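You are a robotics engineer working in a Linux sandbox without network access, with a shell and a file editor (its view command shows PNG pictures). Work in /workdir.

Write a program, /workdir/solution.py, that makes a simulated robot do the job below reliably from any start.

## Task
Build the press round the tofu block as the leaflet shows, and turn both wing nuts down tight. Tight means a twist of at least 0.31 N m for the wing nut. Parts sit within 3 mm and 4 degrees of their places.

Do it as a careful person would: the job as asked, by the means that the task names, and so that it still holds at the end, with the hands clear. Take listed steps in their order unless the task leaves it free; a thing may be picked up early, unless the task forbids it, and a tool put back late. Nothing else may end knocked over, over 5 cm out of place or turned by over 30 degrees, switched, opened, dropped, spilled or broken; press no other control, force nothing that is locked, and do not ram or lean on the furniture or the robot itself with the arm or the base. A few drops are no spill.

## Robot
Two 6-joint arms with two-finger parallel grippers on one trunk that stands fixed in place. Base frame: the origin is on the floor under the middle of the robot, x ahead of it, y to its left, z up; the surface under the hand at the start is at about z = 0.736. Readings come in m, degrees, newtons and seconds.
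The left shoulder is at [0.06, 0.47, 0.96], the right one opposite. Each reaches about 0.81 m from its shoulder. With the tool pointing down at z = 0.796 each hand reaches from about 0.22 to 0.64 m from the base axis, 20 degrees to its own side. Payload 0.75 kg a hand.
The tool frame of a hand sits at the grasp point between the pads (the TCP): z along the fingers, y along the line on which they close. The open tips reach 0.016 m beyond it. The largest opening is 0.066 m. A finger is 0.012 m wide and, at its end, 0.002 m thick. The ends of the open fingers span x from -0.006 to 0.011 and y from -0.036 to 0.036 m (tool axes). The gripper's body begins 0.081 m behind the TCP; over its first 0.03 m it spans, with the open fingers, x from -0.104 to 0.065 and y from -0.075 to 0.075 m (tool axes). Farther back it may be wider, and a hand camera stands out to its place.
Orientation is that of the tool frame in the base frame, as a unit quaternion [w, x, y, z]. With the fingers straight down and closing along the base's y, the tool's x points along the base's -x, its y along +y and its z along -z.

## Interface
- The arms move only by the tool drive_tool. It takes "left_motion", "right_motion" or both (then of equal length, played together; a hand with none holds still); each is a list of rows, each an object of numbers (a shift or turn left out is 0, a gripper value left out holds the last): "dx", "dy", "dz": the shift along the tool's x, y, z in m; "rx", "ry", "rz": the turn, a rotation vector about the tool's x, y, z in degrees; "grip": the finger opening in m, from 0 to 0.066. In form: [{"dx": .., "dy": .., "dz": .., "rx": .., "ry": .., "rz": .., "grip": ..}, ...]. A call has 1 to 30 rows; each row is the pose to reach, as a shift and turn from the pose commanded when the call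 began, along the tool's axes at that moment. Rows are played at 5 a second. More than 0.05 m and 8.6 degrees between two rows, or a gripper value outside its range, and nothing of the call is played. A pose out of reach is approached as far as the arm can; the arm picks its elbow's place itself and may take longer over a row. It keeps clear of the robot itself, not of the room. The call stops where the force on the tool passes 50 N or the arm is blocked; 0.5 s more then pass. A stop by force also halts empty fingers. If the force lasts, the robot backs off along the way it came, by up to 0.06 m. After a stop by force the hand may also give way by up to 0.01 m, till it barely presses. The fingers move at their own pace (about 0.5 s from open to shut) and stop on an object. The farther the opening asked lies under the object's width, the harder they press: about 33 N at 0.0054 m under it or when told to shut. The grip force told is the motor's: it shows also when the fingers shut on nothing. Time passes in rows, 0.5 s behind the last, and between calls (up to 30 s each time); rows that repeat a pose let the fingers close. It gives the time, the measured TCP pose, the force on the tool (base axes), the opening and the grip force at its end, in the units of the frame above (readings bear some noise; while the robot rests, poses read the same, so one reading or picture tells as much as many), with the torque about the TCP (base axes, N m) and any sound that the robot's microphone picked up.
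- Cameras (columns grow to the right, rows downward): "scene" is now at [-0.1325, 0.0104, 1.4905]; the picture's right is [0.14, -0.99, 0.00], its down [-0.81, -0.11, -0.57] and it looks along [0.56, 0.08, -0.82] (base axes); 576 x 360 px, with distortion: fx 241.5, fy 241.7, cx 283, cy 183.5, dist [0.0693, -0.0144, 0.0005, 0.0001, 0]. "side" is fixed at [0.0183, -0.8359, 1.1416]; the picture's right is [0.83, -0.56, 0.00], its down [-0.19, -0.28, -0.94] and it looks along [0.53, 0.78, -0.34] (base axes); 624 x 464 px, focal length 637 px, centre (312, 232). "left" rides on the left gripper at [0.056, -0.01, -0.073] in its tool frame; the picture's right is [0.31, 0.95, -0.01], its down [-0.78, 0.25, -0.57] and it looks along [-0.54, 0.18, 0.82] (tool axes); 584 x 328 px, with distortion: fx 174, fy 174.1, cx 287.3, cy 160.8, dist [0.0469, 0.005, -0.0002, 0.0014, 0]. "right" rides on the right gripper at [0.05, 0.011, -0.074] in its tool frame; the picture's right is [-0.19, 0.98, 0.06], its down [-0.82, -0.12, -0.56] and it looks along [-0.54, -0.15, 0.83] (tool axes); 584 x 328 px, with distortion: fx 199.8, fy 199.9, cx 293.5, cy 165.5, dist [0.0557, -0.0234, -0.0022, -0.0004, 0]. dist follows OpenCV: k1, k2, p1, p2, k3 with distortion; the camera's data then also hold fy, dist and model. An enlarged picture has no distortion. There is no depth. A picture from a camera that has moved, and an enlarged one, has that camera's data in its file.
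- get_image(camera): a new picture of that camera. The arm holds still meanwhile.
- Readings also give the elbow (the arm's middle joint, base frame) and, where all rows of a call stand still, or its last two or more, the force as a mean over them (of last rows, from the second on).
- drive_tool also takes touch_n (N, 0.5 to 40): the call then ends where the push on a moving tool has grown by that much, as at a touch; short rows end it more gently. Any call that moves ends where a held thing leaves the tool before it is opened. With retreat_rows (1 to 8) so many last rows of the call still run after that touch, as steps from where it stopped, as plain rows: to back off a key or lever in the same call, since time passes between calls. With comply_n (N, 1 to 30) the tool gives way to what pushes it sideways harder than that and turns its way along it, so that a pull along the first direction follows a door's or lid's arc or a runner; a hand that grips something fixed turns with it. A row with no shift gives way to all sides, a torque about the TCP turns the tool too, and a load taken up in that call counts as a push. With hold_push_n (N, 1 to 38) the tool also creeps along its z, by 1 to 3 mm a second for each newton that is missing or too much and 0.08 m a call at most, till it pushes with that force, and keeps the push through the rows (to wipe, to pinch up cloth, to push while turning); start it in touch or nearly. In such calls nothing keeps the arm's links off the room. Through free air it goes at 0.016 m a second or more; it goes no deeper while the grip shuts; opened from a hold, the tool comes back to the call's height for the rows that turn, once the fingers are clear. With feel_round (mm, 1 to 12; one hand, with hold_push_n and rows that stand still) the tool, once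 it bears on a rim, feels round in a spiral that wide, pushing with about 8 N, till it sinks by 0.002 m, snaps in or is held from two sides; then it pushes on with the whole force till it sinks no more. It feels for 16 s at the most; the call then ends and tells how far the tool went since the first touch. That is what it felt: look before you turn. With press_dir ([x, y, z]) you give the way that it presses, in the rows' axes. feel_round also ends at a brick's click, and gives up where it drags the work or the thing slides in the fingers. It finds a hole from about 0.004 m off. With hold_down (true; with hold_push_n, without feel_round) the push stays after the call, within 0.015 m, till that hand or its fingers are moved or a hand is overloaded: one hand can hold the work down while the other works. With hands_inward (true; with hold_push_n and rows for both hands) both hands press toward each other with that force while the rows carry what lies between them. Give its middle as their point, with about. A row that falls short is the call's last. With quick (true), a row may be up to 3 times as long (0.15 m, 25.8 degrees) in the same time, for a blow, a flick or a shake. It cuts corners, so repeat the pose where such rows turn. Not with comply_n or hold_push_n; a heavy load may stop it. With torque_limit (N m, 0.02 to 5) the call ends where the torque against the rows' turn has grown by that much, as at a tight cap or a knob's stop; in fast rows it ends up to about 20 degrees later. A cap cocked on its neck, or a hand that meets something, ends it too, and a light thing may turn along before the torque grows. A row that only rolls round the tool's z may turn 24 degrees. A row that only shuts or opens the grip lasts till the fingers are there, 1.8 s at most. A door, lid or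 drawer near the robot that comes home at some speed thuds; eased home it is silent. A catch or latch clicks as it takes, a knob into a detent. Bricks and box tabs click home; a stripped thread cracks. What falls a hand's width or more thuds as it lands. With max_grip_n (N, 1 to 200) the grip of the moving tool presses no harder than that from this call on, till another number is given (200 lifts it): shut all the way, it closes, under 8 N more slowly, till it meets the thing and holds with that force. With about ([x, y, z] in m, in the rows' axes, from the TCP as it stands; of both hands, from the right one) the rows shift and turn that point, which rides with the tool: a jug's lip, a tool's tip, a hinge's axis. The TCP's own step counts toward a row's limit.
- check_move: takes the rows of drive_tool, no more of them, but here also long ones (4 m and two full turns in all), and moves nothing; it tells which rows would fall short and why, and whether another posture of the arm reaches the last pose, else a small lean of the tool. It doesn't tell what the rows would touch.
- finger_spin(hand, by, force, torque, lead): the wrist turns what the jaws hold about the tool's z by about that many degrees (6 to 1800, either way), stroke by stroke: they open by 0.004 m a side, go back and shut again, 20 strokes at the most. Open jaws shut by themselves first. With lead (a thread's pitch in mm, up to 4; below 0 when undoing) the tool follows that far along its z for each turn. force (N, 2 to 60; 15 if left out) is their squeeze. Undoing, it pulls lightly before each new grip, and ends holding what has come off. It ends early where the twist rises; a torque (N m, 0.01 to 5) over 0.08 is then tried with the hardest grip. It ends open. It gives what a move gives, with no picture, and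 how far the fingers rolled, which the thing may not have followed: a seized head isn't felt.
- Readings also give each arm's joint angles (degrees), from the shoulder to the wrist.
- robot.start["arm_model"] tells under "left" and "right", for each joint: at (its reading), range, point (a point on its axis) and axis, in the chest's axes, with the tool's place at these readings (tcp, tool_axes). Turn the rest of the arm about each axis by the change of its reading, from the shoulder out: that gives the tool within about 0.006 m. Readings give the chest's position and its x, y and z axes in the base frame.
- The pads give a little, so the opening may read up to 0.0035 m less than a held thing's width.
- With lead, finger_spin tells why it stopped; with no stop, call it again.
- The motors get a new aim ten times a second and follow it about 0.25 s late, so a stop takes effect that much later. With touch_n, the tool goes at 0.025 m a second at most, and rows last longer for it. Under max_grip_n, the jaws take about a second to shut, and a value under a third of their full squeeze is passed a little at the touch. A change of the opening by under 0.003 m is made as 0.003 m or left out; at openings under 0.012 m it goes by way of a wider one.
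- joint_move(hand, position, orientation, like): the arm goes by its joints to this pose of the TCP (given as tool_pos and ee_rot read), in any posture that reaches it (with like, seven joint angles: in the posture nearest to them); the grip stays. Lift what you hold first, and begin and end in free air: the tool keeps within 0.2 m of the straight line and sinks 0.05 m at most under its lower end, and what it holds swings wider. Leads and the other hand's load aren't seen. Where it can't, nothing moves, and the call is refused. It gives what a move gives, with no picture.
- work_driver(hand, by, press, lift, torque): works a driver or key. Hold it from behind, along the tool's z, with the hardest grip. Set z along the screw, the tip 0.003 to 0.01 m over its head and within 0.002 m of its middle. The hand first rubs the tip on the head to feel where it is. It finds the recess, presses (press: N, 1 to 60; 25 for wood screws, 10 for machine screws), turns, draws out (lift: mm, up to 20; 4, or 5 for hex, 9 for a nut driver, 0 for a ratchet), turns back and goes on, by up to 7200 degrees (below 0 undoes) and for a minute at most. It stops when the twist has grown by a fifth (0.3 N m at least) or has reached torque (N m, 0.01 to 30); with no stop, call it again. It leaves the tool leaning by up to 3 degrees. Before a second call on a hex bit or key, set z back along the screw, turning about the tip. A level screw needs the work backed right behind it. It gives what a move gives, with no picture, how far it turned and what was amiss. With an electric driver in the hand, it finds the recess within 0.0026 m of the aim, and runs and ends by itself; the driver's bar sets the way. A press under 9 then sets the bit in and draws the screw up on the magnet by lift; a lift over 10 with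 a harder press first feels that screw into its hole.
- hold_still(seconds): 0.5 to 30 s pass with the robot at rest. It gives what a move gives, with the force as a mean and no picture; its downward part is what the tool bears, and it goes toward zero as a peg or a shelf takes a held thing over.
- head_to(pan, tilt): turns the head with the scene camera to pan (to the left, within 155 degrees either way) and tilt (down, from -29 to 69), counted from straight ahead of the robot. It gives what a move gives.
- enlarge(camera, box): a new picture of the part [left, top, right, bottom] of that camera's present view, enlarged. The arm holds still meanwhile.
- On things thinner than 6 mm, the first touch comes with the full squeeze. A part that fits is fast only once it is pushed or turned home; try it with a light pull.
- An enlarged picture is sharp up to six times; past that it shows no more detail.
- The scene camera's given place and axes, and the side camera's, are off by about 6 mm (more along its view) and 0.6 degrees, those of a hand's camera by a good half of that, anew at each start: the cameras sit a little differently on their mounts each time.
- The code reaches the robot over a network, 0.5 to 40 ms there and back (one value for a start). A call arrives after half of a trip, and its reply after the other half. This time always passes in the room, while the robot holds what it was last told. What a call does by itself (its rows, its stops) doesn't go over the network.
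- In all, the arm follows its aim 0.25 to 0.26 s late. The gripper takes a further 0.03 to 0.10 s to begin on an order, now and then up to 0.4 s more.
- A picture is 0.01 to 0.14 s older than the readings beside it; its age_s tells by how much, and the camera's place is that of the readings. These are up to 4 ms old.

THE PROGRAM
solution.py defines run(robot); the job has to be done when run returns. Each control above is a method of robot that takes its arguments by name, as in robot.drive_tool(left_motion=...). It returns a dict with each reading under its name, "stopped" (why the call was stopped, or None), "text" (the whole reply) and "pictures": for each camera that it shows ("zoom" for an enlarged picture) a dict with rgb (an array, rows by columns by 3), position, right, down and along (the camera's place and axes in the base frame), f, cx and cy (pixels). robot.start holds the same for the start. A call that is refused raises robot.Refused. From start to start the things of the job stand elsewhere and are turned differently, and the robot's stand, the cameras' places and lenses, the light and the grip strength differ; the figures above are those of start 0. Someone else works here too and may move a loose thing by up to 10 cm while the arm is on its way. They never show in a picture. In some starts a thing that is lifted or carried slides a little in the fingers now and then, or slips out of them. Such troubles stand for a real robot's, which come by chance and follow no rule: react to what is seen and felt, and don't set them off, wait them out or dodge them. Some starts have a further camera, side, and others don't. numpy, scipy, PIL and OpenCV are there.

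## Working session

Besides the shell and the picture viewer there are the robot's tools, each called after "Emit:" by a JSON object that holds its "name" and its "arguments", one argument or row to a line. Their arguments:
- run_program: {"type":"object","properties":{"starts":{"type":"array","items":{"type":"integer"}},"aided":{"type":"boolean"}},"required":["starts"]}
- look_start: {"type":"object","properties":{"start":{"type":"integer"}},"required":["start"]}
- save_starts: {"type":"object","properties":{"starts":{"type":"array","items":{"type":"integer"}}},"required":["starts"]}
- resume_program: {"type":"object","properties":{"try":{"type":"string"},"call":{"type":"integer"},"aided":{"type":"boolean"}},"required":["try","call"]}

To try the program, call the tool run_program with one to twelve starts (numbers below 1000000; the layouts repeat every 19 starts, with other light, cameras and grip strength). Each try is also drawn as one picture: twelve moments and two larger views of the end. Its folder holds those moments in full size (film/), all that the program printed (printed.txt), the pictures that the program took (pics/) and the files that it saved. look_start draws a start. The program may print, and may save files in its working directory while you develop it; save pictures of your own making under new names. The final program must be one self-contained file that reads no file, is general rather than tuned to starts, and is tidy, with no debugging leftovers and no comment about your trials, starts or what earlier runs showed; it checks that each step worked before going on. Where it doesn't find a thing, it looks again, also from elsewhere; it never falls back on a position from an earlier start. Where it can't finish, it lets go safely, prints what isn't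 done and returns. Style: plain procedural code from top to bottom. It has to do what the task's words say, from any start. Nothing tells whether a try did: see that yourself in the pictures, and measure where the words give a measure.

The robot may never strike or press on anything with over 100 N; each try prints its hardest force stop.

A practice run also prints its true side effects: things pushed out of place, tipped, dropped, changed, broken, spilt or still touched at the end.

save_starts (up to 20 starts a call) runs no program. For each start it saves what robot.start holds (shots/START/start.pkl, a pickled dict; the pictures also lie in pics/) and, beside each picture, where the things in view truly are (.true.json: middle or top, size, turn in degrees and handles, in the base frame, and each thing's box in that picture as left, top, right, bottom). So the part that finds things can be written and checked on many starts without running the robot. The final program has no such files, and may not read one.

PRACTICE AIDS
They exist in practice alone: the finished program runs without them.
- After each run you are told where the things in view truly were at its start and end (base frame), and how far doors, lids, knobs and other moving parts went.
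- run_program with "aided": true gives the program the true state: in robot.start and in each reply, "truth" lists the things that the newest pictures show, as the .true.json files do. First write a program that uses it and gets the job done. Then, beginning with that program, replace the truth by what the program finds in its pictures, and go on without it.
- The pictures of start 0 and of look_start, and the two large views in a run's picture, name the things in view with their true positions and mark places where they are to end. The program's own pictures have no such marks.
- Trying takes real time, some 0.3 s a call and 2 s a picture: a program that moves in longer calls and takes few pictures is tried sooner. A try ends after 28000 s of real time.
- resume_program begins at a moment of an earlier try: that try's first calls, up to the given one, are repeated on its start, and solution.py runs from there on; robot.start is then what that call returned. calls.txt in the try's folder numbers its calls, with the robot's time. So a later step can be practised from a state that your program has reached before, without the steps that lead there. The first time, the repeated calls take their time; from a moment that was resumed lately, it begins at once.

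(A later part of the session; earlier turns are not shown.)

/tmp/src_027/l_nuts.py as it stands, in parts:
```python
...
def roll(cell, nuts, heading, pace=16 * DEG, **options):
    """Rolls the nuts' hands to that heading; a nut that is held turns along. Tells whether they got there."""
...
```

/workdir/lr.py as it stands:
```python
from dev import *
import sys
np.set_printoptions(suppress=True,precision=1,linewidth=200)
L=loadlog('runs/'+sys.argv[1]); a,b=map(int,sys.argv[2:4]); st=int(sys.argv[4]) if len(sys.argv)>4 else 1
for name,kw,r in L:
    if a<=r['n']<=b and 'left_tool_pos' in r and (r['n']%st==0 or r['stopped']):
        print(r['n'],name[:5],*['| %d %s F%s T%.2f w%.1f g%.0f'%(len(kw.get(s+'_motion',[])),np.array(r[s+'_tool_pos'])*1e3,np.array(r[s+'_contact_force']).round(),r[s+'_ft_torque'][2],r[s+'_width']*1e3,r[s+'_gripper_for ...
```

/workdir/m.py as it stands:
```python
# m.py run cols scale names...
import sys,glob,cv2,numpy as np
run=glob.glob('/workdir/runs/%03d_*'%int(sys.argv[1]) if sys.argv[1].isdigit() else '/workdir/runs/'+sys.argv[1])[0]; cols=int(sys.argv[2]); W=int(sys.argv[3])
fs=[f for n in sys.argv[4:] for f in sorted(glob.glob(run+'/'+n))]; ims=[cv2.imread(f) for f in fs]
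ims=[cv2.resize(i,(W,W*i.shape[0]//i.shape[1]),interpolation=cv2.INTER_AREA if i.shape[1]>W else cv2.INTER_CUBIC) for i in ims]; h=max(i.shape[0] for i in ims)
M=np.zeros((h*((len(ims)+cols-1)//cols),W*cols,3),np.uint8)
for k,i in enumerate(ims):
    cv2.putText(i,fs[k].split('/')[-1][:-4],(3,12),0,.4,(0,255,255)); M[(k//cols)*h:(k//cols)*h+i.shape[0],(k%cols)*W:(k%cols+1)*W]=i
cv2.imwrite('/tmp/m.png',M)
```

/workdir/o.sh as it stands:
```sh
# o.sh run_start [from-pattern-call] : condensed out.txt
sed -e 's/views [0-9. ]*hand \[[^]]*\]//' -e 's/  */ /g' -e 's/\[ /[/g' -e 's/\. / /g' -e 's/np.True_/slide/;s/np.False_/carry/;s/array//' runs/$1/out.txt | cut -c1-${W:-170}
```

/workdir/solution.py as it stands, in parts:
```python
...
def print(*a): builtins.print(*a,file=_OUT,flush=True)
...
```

```bash
cd /workdir && export PYTHONPATH=$PYTHONPATH:/workdir; W=100 ./o.sh 055_start124 | sed -n '/PLAN dish/,$p' | grep -E "sink|centre|pressing|look dish" | awk '/look dish/{if(l++)next} !/look dish/{l=0} {print}' | head -24; W=120 ./o.sh 055_start124 | grep -E "PLAN|pressing" | cut -c1-60 | tail -12 | paste - -; python lr.py 055_start124 97 107 | sed 's/|[^|]*|/|/' | cut -c1-80
```

```text
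 [61] look dish m 0.76/39 moved [-4.1 -0.1 0 0 0 -0.5]
 centre [1.5 0.8 2.2 0.4 -0.2 -0.2] 1.8
 centre [-0.3 -0.8 -0.3 0.6 0.6 -1 ] 1.0
 sink 1.4 [-1.4 -1 -0.4 -0.3 -0.7 -0.2]
 sink -1.3 [-0.3 0.9 -2.1 0.3 -1.3 0.1]
 sink -3.5 [-0.3 0.5 -2.3 0.3 -1.3 -0 ]
 pressing [-0.6 -0.3 -5.7 0 -1.3 -0.1] [-9.2, -6.3, 9.9]
 [96] look dish m 0.83/64 moved [-3.9 1.9 0 0 0 -1.2]
 centre [-0.2 -0 0.1 0.1 -0 0.1] 0.2
 sink 2.6 [-0.6 0.9 2.7 -0.2 -0.1 -0.3]
 sink 0.4 [-0.2 0.6 2.3 -0.2 -0.2 -0.4]
 sink -1.8 [0.1 1.1 2.3 -0.3 -0.5 -0.4]
 pressing [1.4 2.2 1.8 -0.1 -0.9 -0.5] [-2.8, -2.7, 7.3]
 [130] look dish m 0.85/57 moved [-4.9 -0.5 0 0 0 1.2]
 centre [2.4 0.4 2.2 0.2 -0.7 -0.2] 2.6
 centre [-0.1 1.2 -0.2 1.2 0.5 -1 ] 1.3
 sink 1.5 [-3 -1.4 -4.4 -0.4 0 -0.3]
 pressing [-1.9 -0.9 -5.5 -0.6 -0.7 -0.3] [-6.2, -5.3, 8.6]
 [162] look dish m 0.70/36 moved [-3.8 -0 0 0 0 -0.6]
 centre [0.8 -2.4 -1.2 -0.2 0.2 -0 ] 2.6
 centre [0.6 0.1 -0.1 1 0.5 -0.4] 0.5
 sink 1.6 [-1.7 -1.3 -2.3 -0.1 -0.2 0.1]
 pressing [-1.6 -1.5 -5.4 -0.1 -0.2 -0.1] [-2.3, -0.8, 6.8]
 [193] look dish m 0.87/34 moved [-3.6 -0.2 0 0 0 -0.2]
 pressing [0.7 0.1 2.1 0.3 -1.1 0.3] [-5.6, -5.2, 7.5]	PLAN dish 6.1 right DRAG 
 pressing [-2.9 -6.3 -5.2 -1.1 1 -0.5] [-13.0, -8.5, 8.9]	PLAN dish 6.1 right DRAG 
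 pressing [-1.1 -1.6 -5.1 -0.9 -0.2 -0.3] [-5.1, -5.4, 8.0]	PLAN dish 6.1 right DRAG 
 pressing [2.7 1.2 2.2 0.1 -1.2 0.3] [-7.4, -5.0, 9.1]	PLAN dish 6.4 right DRAG 
 pressing [1.6 0.7 4 0.3 -0.6 -0.2] [-6.8, -3.8, 6.9]	PLAN dish 4.8 right DRAG 
 pressing [2.1 1.1 1.5 0.3 -1.5 0 ] [0.4, 1.6, 7.8]	PLAN tofu 1.3 right at [-11 0 13.] tilt -24 lean 0 w54 o66 
97 drive | 10 [627.5 -74.8 758.4] F[-8. -8.  2.] T0.04 w0.0 g26 
98 drive | 6 [627.2 -75.8 759.3] F[ 4.  3. -4.] T0.03 w0.0 g26 
99 drive | 6 [628.5 -74.  765.3] F[10.  8. -3.] T0.00 w0.0 g26 
100 drive | 5 [631.4 -73.4 763.2] F[-8. -6.  3.] T-0.02 w0.0 g25 
101 drive | 5 [631.8 -73.7 762.8] F[-9. -7.  5.] T0.00 w0.0 g26 
102 drive | 6 [632.2 -73.2 762.9] F[-7. -6.  4.] T0.02 w0.0 g26 
103 drive | 8 [633.5 -72.1 762.4] F[-3. -3.  7.] T0.01 w0.0 g26 
104 drive | 24 [569.3 -83.8 756.2] F[ 8.  5. -2.] T0.02 w0.0 g26 
105 drive | 9 [569.9 -83.1 791.2] F[ 5.  5. -3.] T0.02 w0.0 g26 
106 drive | 30 [ 257.5 -621.7 1019.4] F[ 4. -2.  2.] T0.00 w0.0 g25 
107 drive | 1 [ 257.5 -621.7 1019.3] F[ 3. -3.  1.] T-0.01 w0.0 g26 
```

```bash
cd /workdir && cp runs/051_start67/solution.py solution.py && sed -i 's/enumerate((0.028,0.0))/enumerate((0.014,0.0))/' solution.py && cat >> solution.py <<'E'
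    from scipy.spatial.transform import Rotation as R
    d=R.from_quat(np.roll(LAST[0]['right_ee_rot'],-1)).as_matrix().T@[-0.005,0,0]
    r=robot.drive_tool(right_motion=[dict(dx=d[0]*k,dy=d[1]*k,dz=d[2]*k) for k in range(1,13)]); print(r['right_width'],r['right_tool_pos'],r['stopped'])
E
```

```text
(no output)
```

Emit:
{"name": "resume_program", "arguments": {
  "try": "055_start124",
  "call": 103
}}

```text
start 124: the program ran to its end; ended at 251 s after 24 calls; force stops 0; side effects: none; picture: runs/056_start124/film.png
truly, at the start (base frame, m): press base middle [0.472, -0.052, 0.817], turned -98.0 degrees; tofu block middle [0.671, -0.08, 0.768], turned 94.0 degrees; narrow side board middle [0.422, 0.201, 0.753], turned -109.0 degrees; narrow side board middle [0.48, 0.222, 0.753], turned -90.0 degrees; wide end board middle [0.471, -0.232, 0.764], turned 9.0 degrees; wide end board middle [0.466, -0.267, 0.764], turned 2.0 degrees; wide side board middle [0.557, 0.189, 0.764], turned -62.0 degrees; wide side board middle [0.635, 0.194, 0.764], turned -90.0 degrees; narrow end board middle [0.562, -0.327, 0.753], turned -8.0 degrees; narrow end board middle [0.435, -0.393, 0.753], turned 15.0 degrees; pressing plate middle [0.684, -0.242, 0.761], turned -84.0 degrees; cross bar middle [0.696, 0.25, 0.752], turned -82.0 degrees; press collar middle [0.578, 0.349, 0.748], turned -81.0 degrees; press collar middle [0.549, 0.432, 0.748], turned -125.0 degrees; wing nut middle [0.577, -0.407, 0.753], turned -70.0 degrees; wing nut middle [0.677, -0.363, 0.753], turned -103.0 degrees
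truly, at the end (base frame, m): press base middle [0.354, -0.037, 0.817], turned -91.0 degrees; tofu block middle [0.68, -0.079, 0.768], turned 93.0 degrees; narrow side board middle [0.422, 0.201, 0.753], turned -109.0 degrees; narrow side board middle [0.48, 0.222, 0.753], turned -90.0 degrees; wide end board middle [0.471, -0.232, 0.764], turned 9.0 degrees; wide end board middle [0.466, -0.267, 0.764], turned 2.0 degrees; wide side board middle [0.557, 0.189, 0.764], turned -62.0 degrees; wide side board middle [0.635, 0.194, 0.764], turned -90.0 degrees; narrow end board middle [0.562, -0.327, 0.753], turned -8.0 degrees; narrow end board middle [0.435, -0.393, 0.753], turned 15.0 degrees; pressing plate middle [0.684, -0.242, 0.761], turned -84.0 degrees; cross bar middle [0.696, 0.25, 0.752], turned -82.0 degrees; press collar middle [0.578, 0.349, 0.748], turned -81.0 degrees; press collar middle [0.549, 0.432, 0.748], turned -125.0 degrees; wing nut middle [0.577, -0.407, 0.753], turned -70.0 degrees; wing nut middle [0.677, -0.363, 0.753], turned -103.0 degrees
0.0141 [0.6332, -0.0721, 0.7624]
0.0 [0.6345, -0.0718, 0.7636]
0.0 [0.5837, -0.0847, 0.7562] None
```

```bash
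cd /workdir && export PYTHONPATH=$PYTHONPATH:/workdir && python m.py 056_start124 3 400 x0_right.png x1_right.png x2_right.png
```

```text
(no output)
```

View /tmp/m.png

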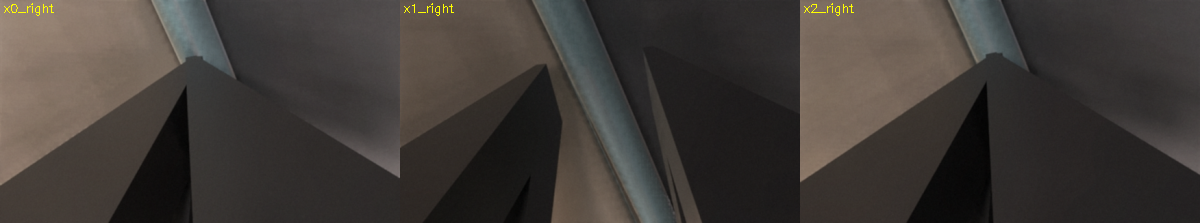

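```bash
cd /workdir && cat > solution.py <<'E'
import numpy as np
from scipy.spatial.transform import Rotation as R
def run(robot):
    M=R.from_quat(np.roll(robot.start['right_ee_rot'],-1)).as_matrix().T
    def go(v,g,n=4):
        d=M@v/1000/n
        r=robot.drive_tool(right_motion=[dict(dx=d[0]*k,dy=d[1]*k,dz=d[2]*k,grip=g/1000) for k in range(1,n+1)],max_grip_n=20)
        t=[t for t in robot.get_image(camera='right')['truth'] if 'tofu' in t['name']]
        print(v,g,r['right_width'],r['right_tool_pos'],r['right_contact_force'],r['stopped'],[(x['centre'],x['yaw']) for x in t])
    go([0,0,0],0); go([0,0,0],14); go([0,0,-4],14); go([0,0,0],9); go([0,0,-2],9); go([0,0,0],0); go([-60,0,8],0,12)
E
```

```text
(no output)
```

Emit:
{"name": "resume_program", "arguments": {
  "try": "055_start124",
  "call": 103,
  "aided": true
}}

```text
start 124: the program ran to its end; ended at 256 s after 14 calls; force stops 0; side effects: none; picture: runs/057_start124/film.png
truly, at the start (base frame, m): press base middle [0.472, -0.052, 0.817], turned -98.0 degrees; tofu block middle [0.671, -0.08, 0.768], turned 94.0 degrees; narrow side board middle [0.422, 0.201, 0.753], turned -109.0 degrees; narrow side board middle [0.48, 0.222, 0.753], turned -90.0 degrees; wide end board middle [0.471, -0.232, 0.764], turned 9.0 degrees; wide end board middle [0.466, -0.267, 0.764], turned 2.0 degrees; wide side board middle [0.557, 0.189, 0.764], turned -62.0 degrees; wide side board middle [0.635, 0.194, 0.764], turned -90.0 degrees; narrow end board middle [0.562, -0.327, 0.753], turned -8.0 degrees; narrow end board middle [0.435, -0.393, 0.753], turned 15.0 degrees; pressing plate middle [0.684, -0.242, 0.761], turned -84.0 degrees; cross bar middle [0.696, 0.25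, 0.752], turned -82.0 degrees; press collar middle [0.578, 0.349, 0.748], turned -81.0 degrees; press collar middle [0.549, 0.432, 0.748], turned -125.0 degrees; wing nut middle [0.577, -0.407, 0.753], turned -70.0 degrees; wing nut middle [0.677, -0.363, 0.753], turned -103.0 degrees
truly, at the end (base frame, m): press base middle [0.354, -0.037, 0.817], turned -91.0 degrees; tofu block middle [0.68, -0.079, 0.768], turned 93.0 degrees; narrow side board middle [0.422, 0.201, 0.753], turned -109.0 degrees; narrow side board middle [0.48, 0.222, 0.753], turned -90.0 degrees; wide end board middle [0.471, -0.232, 0.764], turned 9.0 degrees; wide end board middle [0.466, -0.267, 0.764], turned 2.0 degrees; wide side board middle [0.557, 0.189, 0.764], turned -62.0 degrees; wide side board middle [0.635, 0.194, 0.764], turned -90.0 degrees; narrow end board middle [0.562, -0.327, 0.753], turned -8.0 degrees; narrow end board middle [0.435, -0.393, 0.753], turned 15.0 degrees; pressing plate middle [0.684, -0.242, 0.761], turned -84.0 degrees; cross bar middle [0.696, 0.25, 0.752], turned -82.0 degrees; press collar middle [0.578, 0.349, 0.748], turned -81.0 degrees; press collar middle [0.549, 0.432, 0.748], turned -125.0 degrees; wing nut middle [0.677, -0.363, 0.753], turned -103.0 degrees; tofu dish middle [0.691, -0.071, 0.747], turned -85.0 degrees
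[0, 0, 0] 0 0.0 [0.6336, -0.0724, 0.7622] [-3.2, -1.7, 6.5] None [([0.676, -0.078, 0.768], 93.0), ([0.687, -0.071, 0.747], -85.0)]
[0, 0, 0] 14 0.0141 [0.6332, -0.0721, 0.7624] [-0.3, -0.5, 0.2] None [([0.68, -0.079, 0.768], 93.0), ([0.691, -0.071, 0.747], -85.0)]
[0, 0, -4] 14 0.0138 [0.6327, -0.0722, 0.7601] [-7.0, -5.4, 9.9] None [([0.68, -0.079, 0.768], 93.0), ([0.691, -0.071, 0.747], -85.0)]
[0, 0, 0] 9 0.0096 [0.6319, -0.0717, 0.7586] [-4.0, -2.1, 8.8] None [([0.68, -0.079, 0.768], 93.0), ([0.691, -0.071, 0.747], -85.0)]
[0, 0, -2] 9 0.0096 [0.6319, -0.0717, 0.7586] [-7.7, -5.1, 11.6] None [([0.68, -0.079, 0.768], 93.0), ([0.691, -0.071, 0.747], -85.0)]
[0, 0, 0] 0 0.0 [0.631, -0.0709, 0.7554] [-6.2, -3.2, 10.9] None [([0.68, -0.079, 0.768], 93.0), ([0.691, -0.071, 0.747], -85.0)]
[-60, 0, 8] 0 0.0 [0.5828, -0.0839, 0.7561] [9.8, 4.1, 1.1] None [([0.68, -0.079, 0.768], 93.0), ([0.691, -0.071, 0.747], -85.0)]
```

```bash
cd /workdir; ls; wc -l src/*.py
```

```text
ba.py
build.py
cr.py
d1.py
dev.py
devlog.py
dv.py
ed.py
f.py
final.py
final_a.txt
fz.py
hs.py
ins.py
jd.py
jl.py
jr.py
lint.py
lr.py
m.py
mc.py
mont.py
mt.py
n.py
nh.py
nl.sh
nq.py
o.sh
p.py
pc.py
pd.py
pe.py
pics
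pl.py
runs
s.py
s2.py
shots
sim.py
sk.py
solution.py
src
start0
t1.py
t10.py
t11.py
t12.py
t13.py
t14.py
t15.py
t16.py
t17.py
t2.py
t3.py
t4.py
t5.py
t6.py
t7.py
t8.py
t9.py
th.py
tr.py
tt.py
tz.py
which.py
x1.py
x2.py
x3.py
x4.py
x5.py
x6.py
zs.py
   104 src/a_geometry.py
   239 src/b_shapes.py
   305 src/c_vision.py
   138 src/d_search.py
   100 src/e_kinematics.py
   213 src/f_motion.py
   442 src/g_look.py
   392 src/h_plan.py
   194 src/i_steps.py
    62 src/j_base.py
   284 src/k_build.py
   263 src/l_nuts.py
   119 src/n_run.py
  2855 total
```

```bash
cd /workdir; cat src/i_steps.py
```

```text
# ---------------------------------------------------------------- taking a part and setting it down

def grip_force(cell, part):
    """The tofu is held gently, and a little harder after each grip on it that failed."""
    failures = sum(kind == "tofu" for kind, _ in cell["failed grips"])
    return min(9 + 1.5 * failures, 12) if part["kind"] == "tofu" else 200


def part_ends(part):
    return np.array([-X, X]) * 0.8 * part["shape"]["corners"][:, 0].max()


def load_ends(arm):
    return carry_points(arm["hold"], part_ends(arm["held"]))


def see_load(cell, arm, factor=1):
    """Sees how the load sits in the fingers now; factor widens the search. Tells whether it was seen.

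    How far off a small part is hardly shows, so it is taken to slide mainly along the fingers.
    """
    part, tool = arm["held"], hand_pose(arm)
    if part["kind"] == "tofu":
        part["shape"] = finished(tofu_shape(np.clip(arm["opening"] / cell["size"], 40, 50)), cell["size"])
    part["pose"] = tool @ arm["hold"]
    sideways = 1.5 * MM if part["shape"]["span"] > 0.03 else 0.25 * MM * factor
    spread = factor * np.r_[sideways, 0.5 * MM, 1.5 * MM, 1 * DEG, 2.5 * DEG, 0.7 * DEG]
    seen = arm["opening"] > 1.5 * MM and look(cell, arm, part, spread, tool[:3, :3], carry_points(tool, Z * 0.012))
    arm["hold"] = inverse(hand_pose(arm)) @ part["pose"]
    return seen


def look_at_lying(cell, arm, part):
    """Sees where a part lies. Its turn doesn't show if it is round, and is then left as it was."""
    before, shape = dict(part), part["shape"]
    spread, axes = np.r_[3 * MM, 3 * MM, 0, 0, 0, 3 * DEG], part["pose"][:3, :3]
    if axes[2, 2] < 1 - 1e-9:
        spread = np.r_[1, 1, 1, 1 / shape["top"], 1 / shape["span"], 1 / shape["span"]] * 1.5 * MM
    if not look(cell, arm, part, spread, axes):
        raise Failed(f"the {part['kind']} is not where it was")
    if part["kind"] == "collar":
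        part["pose"] = part["pose"] @ turn(Z * yaw_of(inverse(part["pose"]) @ before["pose"]))
    if length(centre_of(part) - centre_of(before)) > 0.01:
        raise Failed(f"the {part['kind']} has been moved")


def drawn_off(pose, height):
    """The tool's pose when the fingers have slid upward along their faces."""
    return shift(height * (Z - pose[2, 1] * pose[:3, 1])) @ pose


def way_down(part, goal, height):
    """The tool's pose on its way down to the part. At the dish it comes from aside, clear of the tofu's top."""
    return drawn_off(goal, height) if part["kind"] == "dish" else shift(Z * height) @ goal


def close_round(cell, arm, part, grip, force):
    """Comes down from above the part and shuts the fingers on it. At the dish's low rim they sink till they touch."""
    goal, tips = part["pose"] @ grip["pose"], FINGERTIP + np.array([-Y, Y]) * grip["opening"] / 2
    deeper = 6 * MM if part["kind"] == "dish" else 0
    for tolerance in (2.8 * MM, 4 * MM):
        line_up(cell, arm, way_down(part, goal, min(grip["depth"] + 8 * MM, HOVER - 3 * MM)), tips, 1.5 * MM)
        step_to(cell, arm, way_down(part, goal, 5 * MM), tips)
        sink(cell, arm, goal, tips, 1.2 * MM - deeper)
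        centre(cell, arm, goal, tips, 1.2 * MM, 0.5)
        miss = difference(hand_pose(arm), goal)
        if length(miss[:3] - Z * np.clip(miss[2], 0, deeper)) < tolerance:
            break
    else:
        raise Failed(f"the fingers did not get round the {part['kind']}")
    set_grip(cell, arm, 0, force)
    print('   pick miss', miss / U6, 'opening', arm["opening"] / MM, 'of', grip["width"] / MM)
    if arm["opening"] < max(0.8 * grip["width"] - 4 * MM, 1.2 * MM):
        raise Failed(f"the fingers missed the {part['kind']}")
    arm.update(held=part, hold=inverse(hand_pose(arm)) @ part["pose"], taken_from=part["pose"])


def take_hold(cell, arm, part, grip, force):
    """Grips the part where it lies."""
    park(cell, arm)
    arm["grip"], cell["last grips"] = grip["opening"], [(part, grip["pose"])]
    travel(cell, arm, joints_for(arm, way_down(part, part["pose"] @ grip["pose"], HOVER)))
    look_at_lying(cell, arm, part)
    if np.isinf(room_costs(arm, part["pose"] @ [grip["pose"]], np.r_[grip["opening"]], pick_obstacles(cell, part), MM)):
        raise Failed(f"the {part['kind']} has shifted")
    close_round(cell, arm, part, grip, force)


def check_load(cell, arm, factor=1):
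    """Looks at the load, and fails if it has slid so far that the fingers barely have it."""
    if not see_load(cell, arm, factor):
        raise Failed(f"the {arm['held']['kind']} is not seen in the fingers")
    if carry_points(arm["taken_from"] @ inverse(arm["hold"]), FINGERTIP)[2] > arm["shallowest"]:
        raise Failed(f"the {arm['held']['kind']} has slid in the fingers")


def pick_up(cell, arm, part, grip):
    take_hold(cell, arm, part, grip, grip_force(cell, part))
    arm["hold"] = inverse(grip["settled"]) @ grip["pose"] @ arm["hold"]
    arm["shallowest"] = carry_points(part["pose"] @ grip["pose"], FINGERTIP)[2] + 0.5 * grip["depth"] + 2 * MM
    rise(cell, arm)
    forget_error(arm, LOCAL, 3)
    check_load(cell, arm, 2)


def let_go(cell, arm, hover=HOVER):
    """Stops pressing, opens the fingers as far as there is room, and draws them off along their faces."""
    part, pose = arm["held"], hand_pose(arm)
    slack = np.minimum(arm["command"], arm["joints"] + leads(arm, arm["joints"]).mean(0))
    play(cell, [(arm, [np.where(np.arange(6) == 1, slack, arm["command"])])])
    if part:
        part.update(pose=pose @ arm["hold"], shape=cell["shapes"].get(part["kind"], part["shape"]))
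    openings = np.clip(arm["opening"] + np.r_[9, 26, 16, 12, 7] * MM, 0.013, OPEN)
    set_grip(cell, arm, openings[room_costs(arm, np.array([pose] * 5), openings, obstacles(cell), 0.012).argmin()])
    arm["held"] = None
    print('      opened', arm['opening'] / MM)
    move_straight(cell, arm, drawn_off(pose, hover), 5 * MM)
    forget_error(arm, LOCAL, 3)


def set_down(cell, arm, spot):
    travel(cell, arm, np.clip(joints_for(arm, shift(Z * HOVER) @ spot @ inverse(arm["hold"])), LOWEST, HIGHEST))
    see_load(cell, arm, 2)
    goal, ends = spot @ inverse(arm["hold"]), load_ends(arm)
    line_up(cell, arm, shift(Z * 8 * MM) @ goal, ends, 2 * MM)
    sink(cell, arm, goal, ends, 0)
    let_go(cell, arm)


def free_spot(cell, arm, near):
    """Where to leave the load near that pose, the tofu on its dish, and whether it comes to stand there."""
    part, tool, best = arm["held"], inverse(arm["hold"]), (np.inf, arm["taken_from"], False)
    rests, extras = rest_options(arm, part, tool[None], np.array([arm["opening"]]), 65)
    for (extra, rest), yaw in itertools.product(sorted(zip(extras[:, 0], rests), key=lambda pair: pair[0]), (0, np.pi)):
        if extra + 2 < best[0]:
            part["pose"] = level_pose(np.r_[near[:2, 3], 0], yaw_of(near) + yaw) @ rest
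            on_dish = [dish["pose"] @ level_pose(Z * (DISH_FLOOR * MM - TABLE), yaw) @ rest
                       for dish in parts_of(cell, "dish") if part["kind"] == "tofu"]
            spots = np.reshape(on_dish + list(free_motions(cell, [part]) @ part["pose"]), (-1, 4, 4))
            costs = extra + hand_costs(arm, spots @ tool, arm["opening"] + 0.01, obstacles(cell, part), 7 * MM)
            costs[1:] += 20 * len(on_dish)
            costs += np.linalg.norm((spots - near)[:, :2, ::3], axis=1) @ [0.3, 3] * (10 if near[2, 2] > 0.9 else 1)
            best = min([best] + [(cost, spot, extra < 10) for cost, spot in zip(costs, spots)], key=lambda one: one[0])
    print('   spot', best[0], best[2], (best[1][:3, 3] - Z * TABLE) / MM, Rotation.from_matrix(best[1][:3, :3]).as_euler('ZYX') / DEG)
    return best[1:]


def put_away(cell, arm, near):
    part = arm["held"]
    spot, stands = free_spot(cell, arm, near)
    set_down(cell, arm, spot)
    if stands:
        spot = level_pose(np.r_[spot[:2, 3], lowest(part["shape"], spot)], yaw_of(spot))
    part["pose"] = shift((centre_of(part) - centre_of(dict(part, pose=spot))) * [1, 1, 0]) @ spot


def stage(cell, plan):
    """Slides or carries a part to another spot on the table."""
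    arm, part, grip, spot = plan["arm"], plan["part"], plan["grip"], plan["spot"]
    if plan["slide"]:
        take_hold(cell, arm, part, grip, min(grip_force(cell, part), 20))
        part.setdefault("home", part["pose"])
        offsets = [inverse(part["pose"]) @ other["pose"] for other in plan["group"]]
        height = height_over(arm, part["pose"] @ grip["pose"], [FINGERTIP]) + MM
        follow(cell, [(arm, joints_for(arm, shift(Z * min(height, MM)) @ plan["tools"]))], 6 * MM, False)
        let_go(cell, arm)
        slide = twist(difference(spot, part["pose"]) * [1, 1, 0, 0, 0, 1], spot[:3, 3])
        set_poses(plan["group"], slide @ spot @ offsets)
    else:
        pick_up(cell, arm, part, grip)
        put_away(cell, arm, spot)
    review(cell)


def drag(cell, plan):
    """Presses the shut fingers on a part and draws it nearer."""
    arm, part = plan["arm"], plan["part"]
    park(cell, arm)
    arm["grip"], touch = 0.0, inverse(part["pose"]) @ plan["tool"]
    cell["last grips"] = [(part, touch)]
    travel(cell, arm, joints_for(arm, way_down(part, plan["tool"], HOVER if part["kind"] == "dish" else 0.015)))
    look_at_lying(cell, arm, part)
    part.setdefault("home", part["pose"])
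    goal = part["pose"] @ touch
    line_up(cell, arm, way_down(part, goal, 7 * MM), [FINGERTIP], 1.5 * MM)
    sink(cell, arm, goal, [FINGERTIP], -2 * MM)
    step_to(cell, arm, hand_pose(arm), [FINGERTIP], False, 0.027 * length((goal[:3, 3] - arm["shoulder"])[:2]) ** 2)
    print('   pressing', difference(goal, hand_pose(arm)) / U6, cell['robot'].last[arm['side'] + '_contact_force'])
    path = straight_path(arm, plan["drag"] @ hand_pose(arm))
    follow(cell, [(arm, path + np.eye(6)[1] * 1.2 * DEG)], 4 * MM, False)
    set_poses(plan["group"], plan["drag"] @ [member["pose"] for member in plan["group"]])
    rise(cell, arm)
    review(cell)
```

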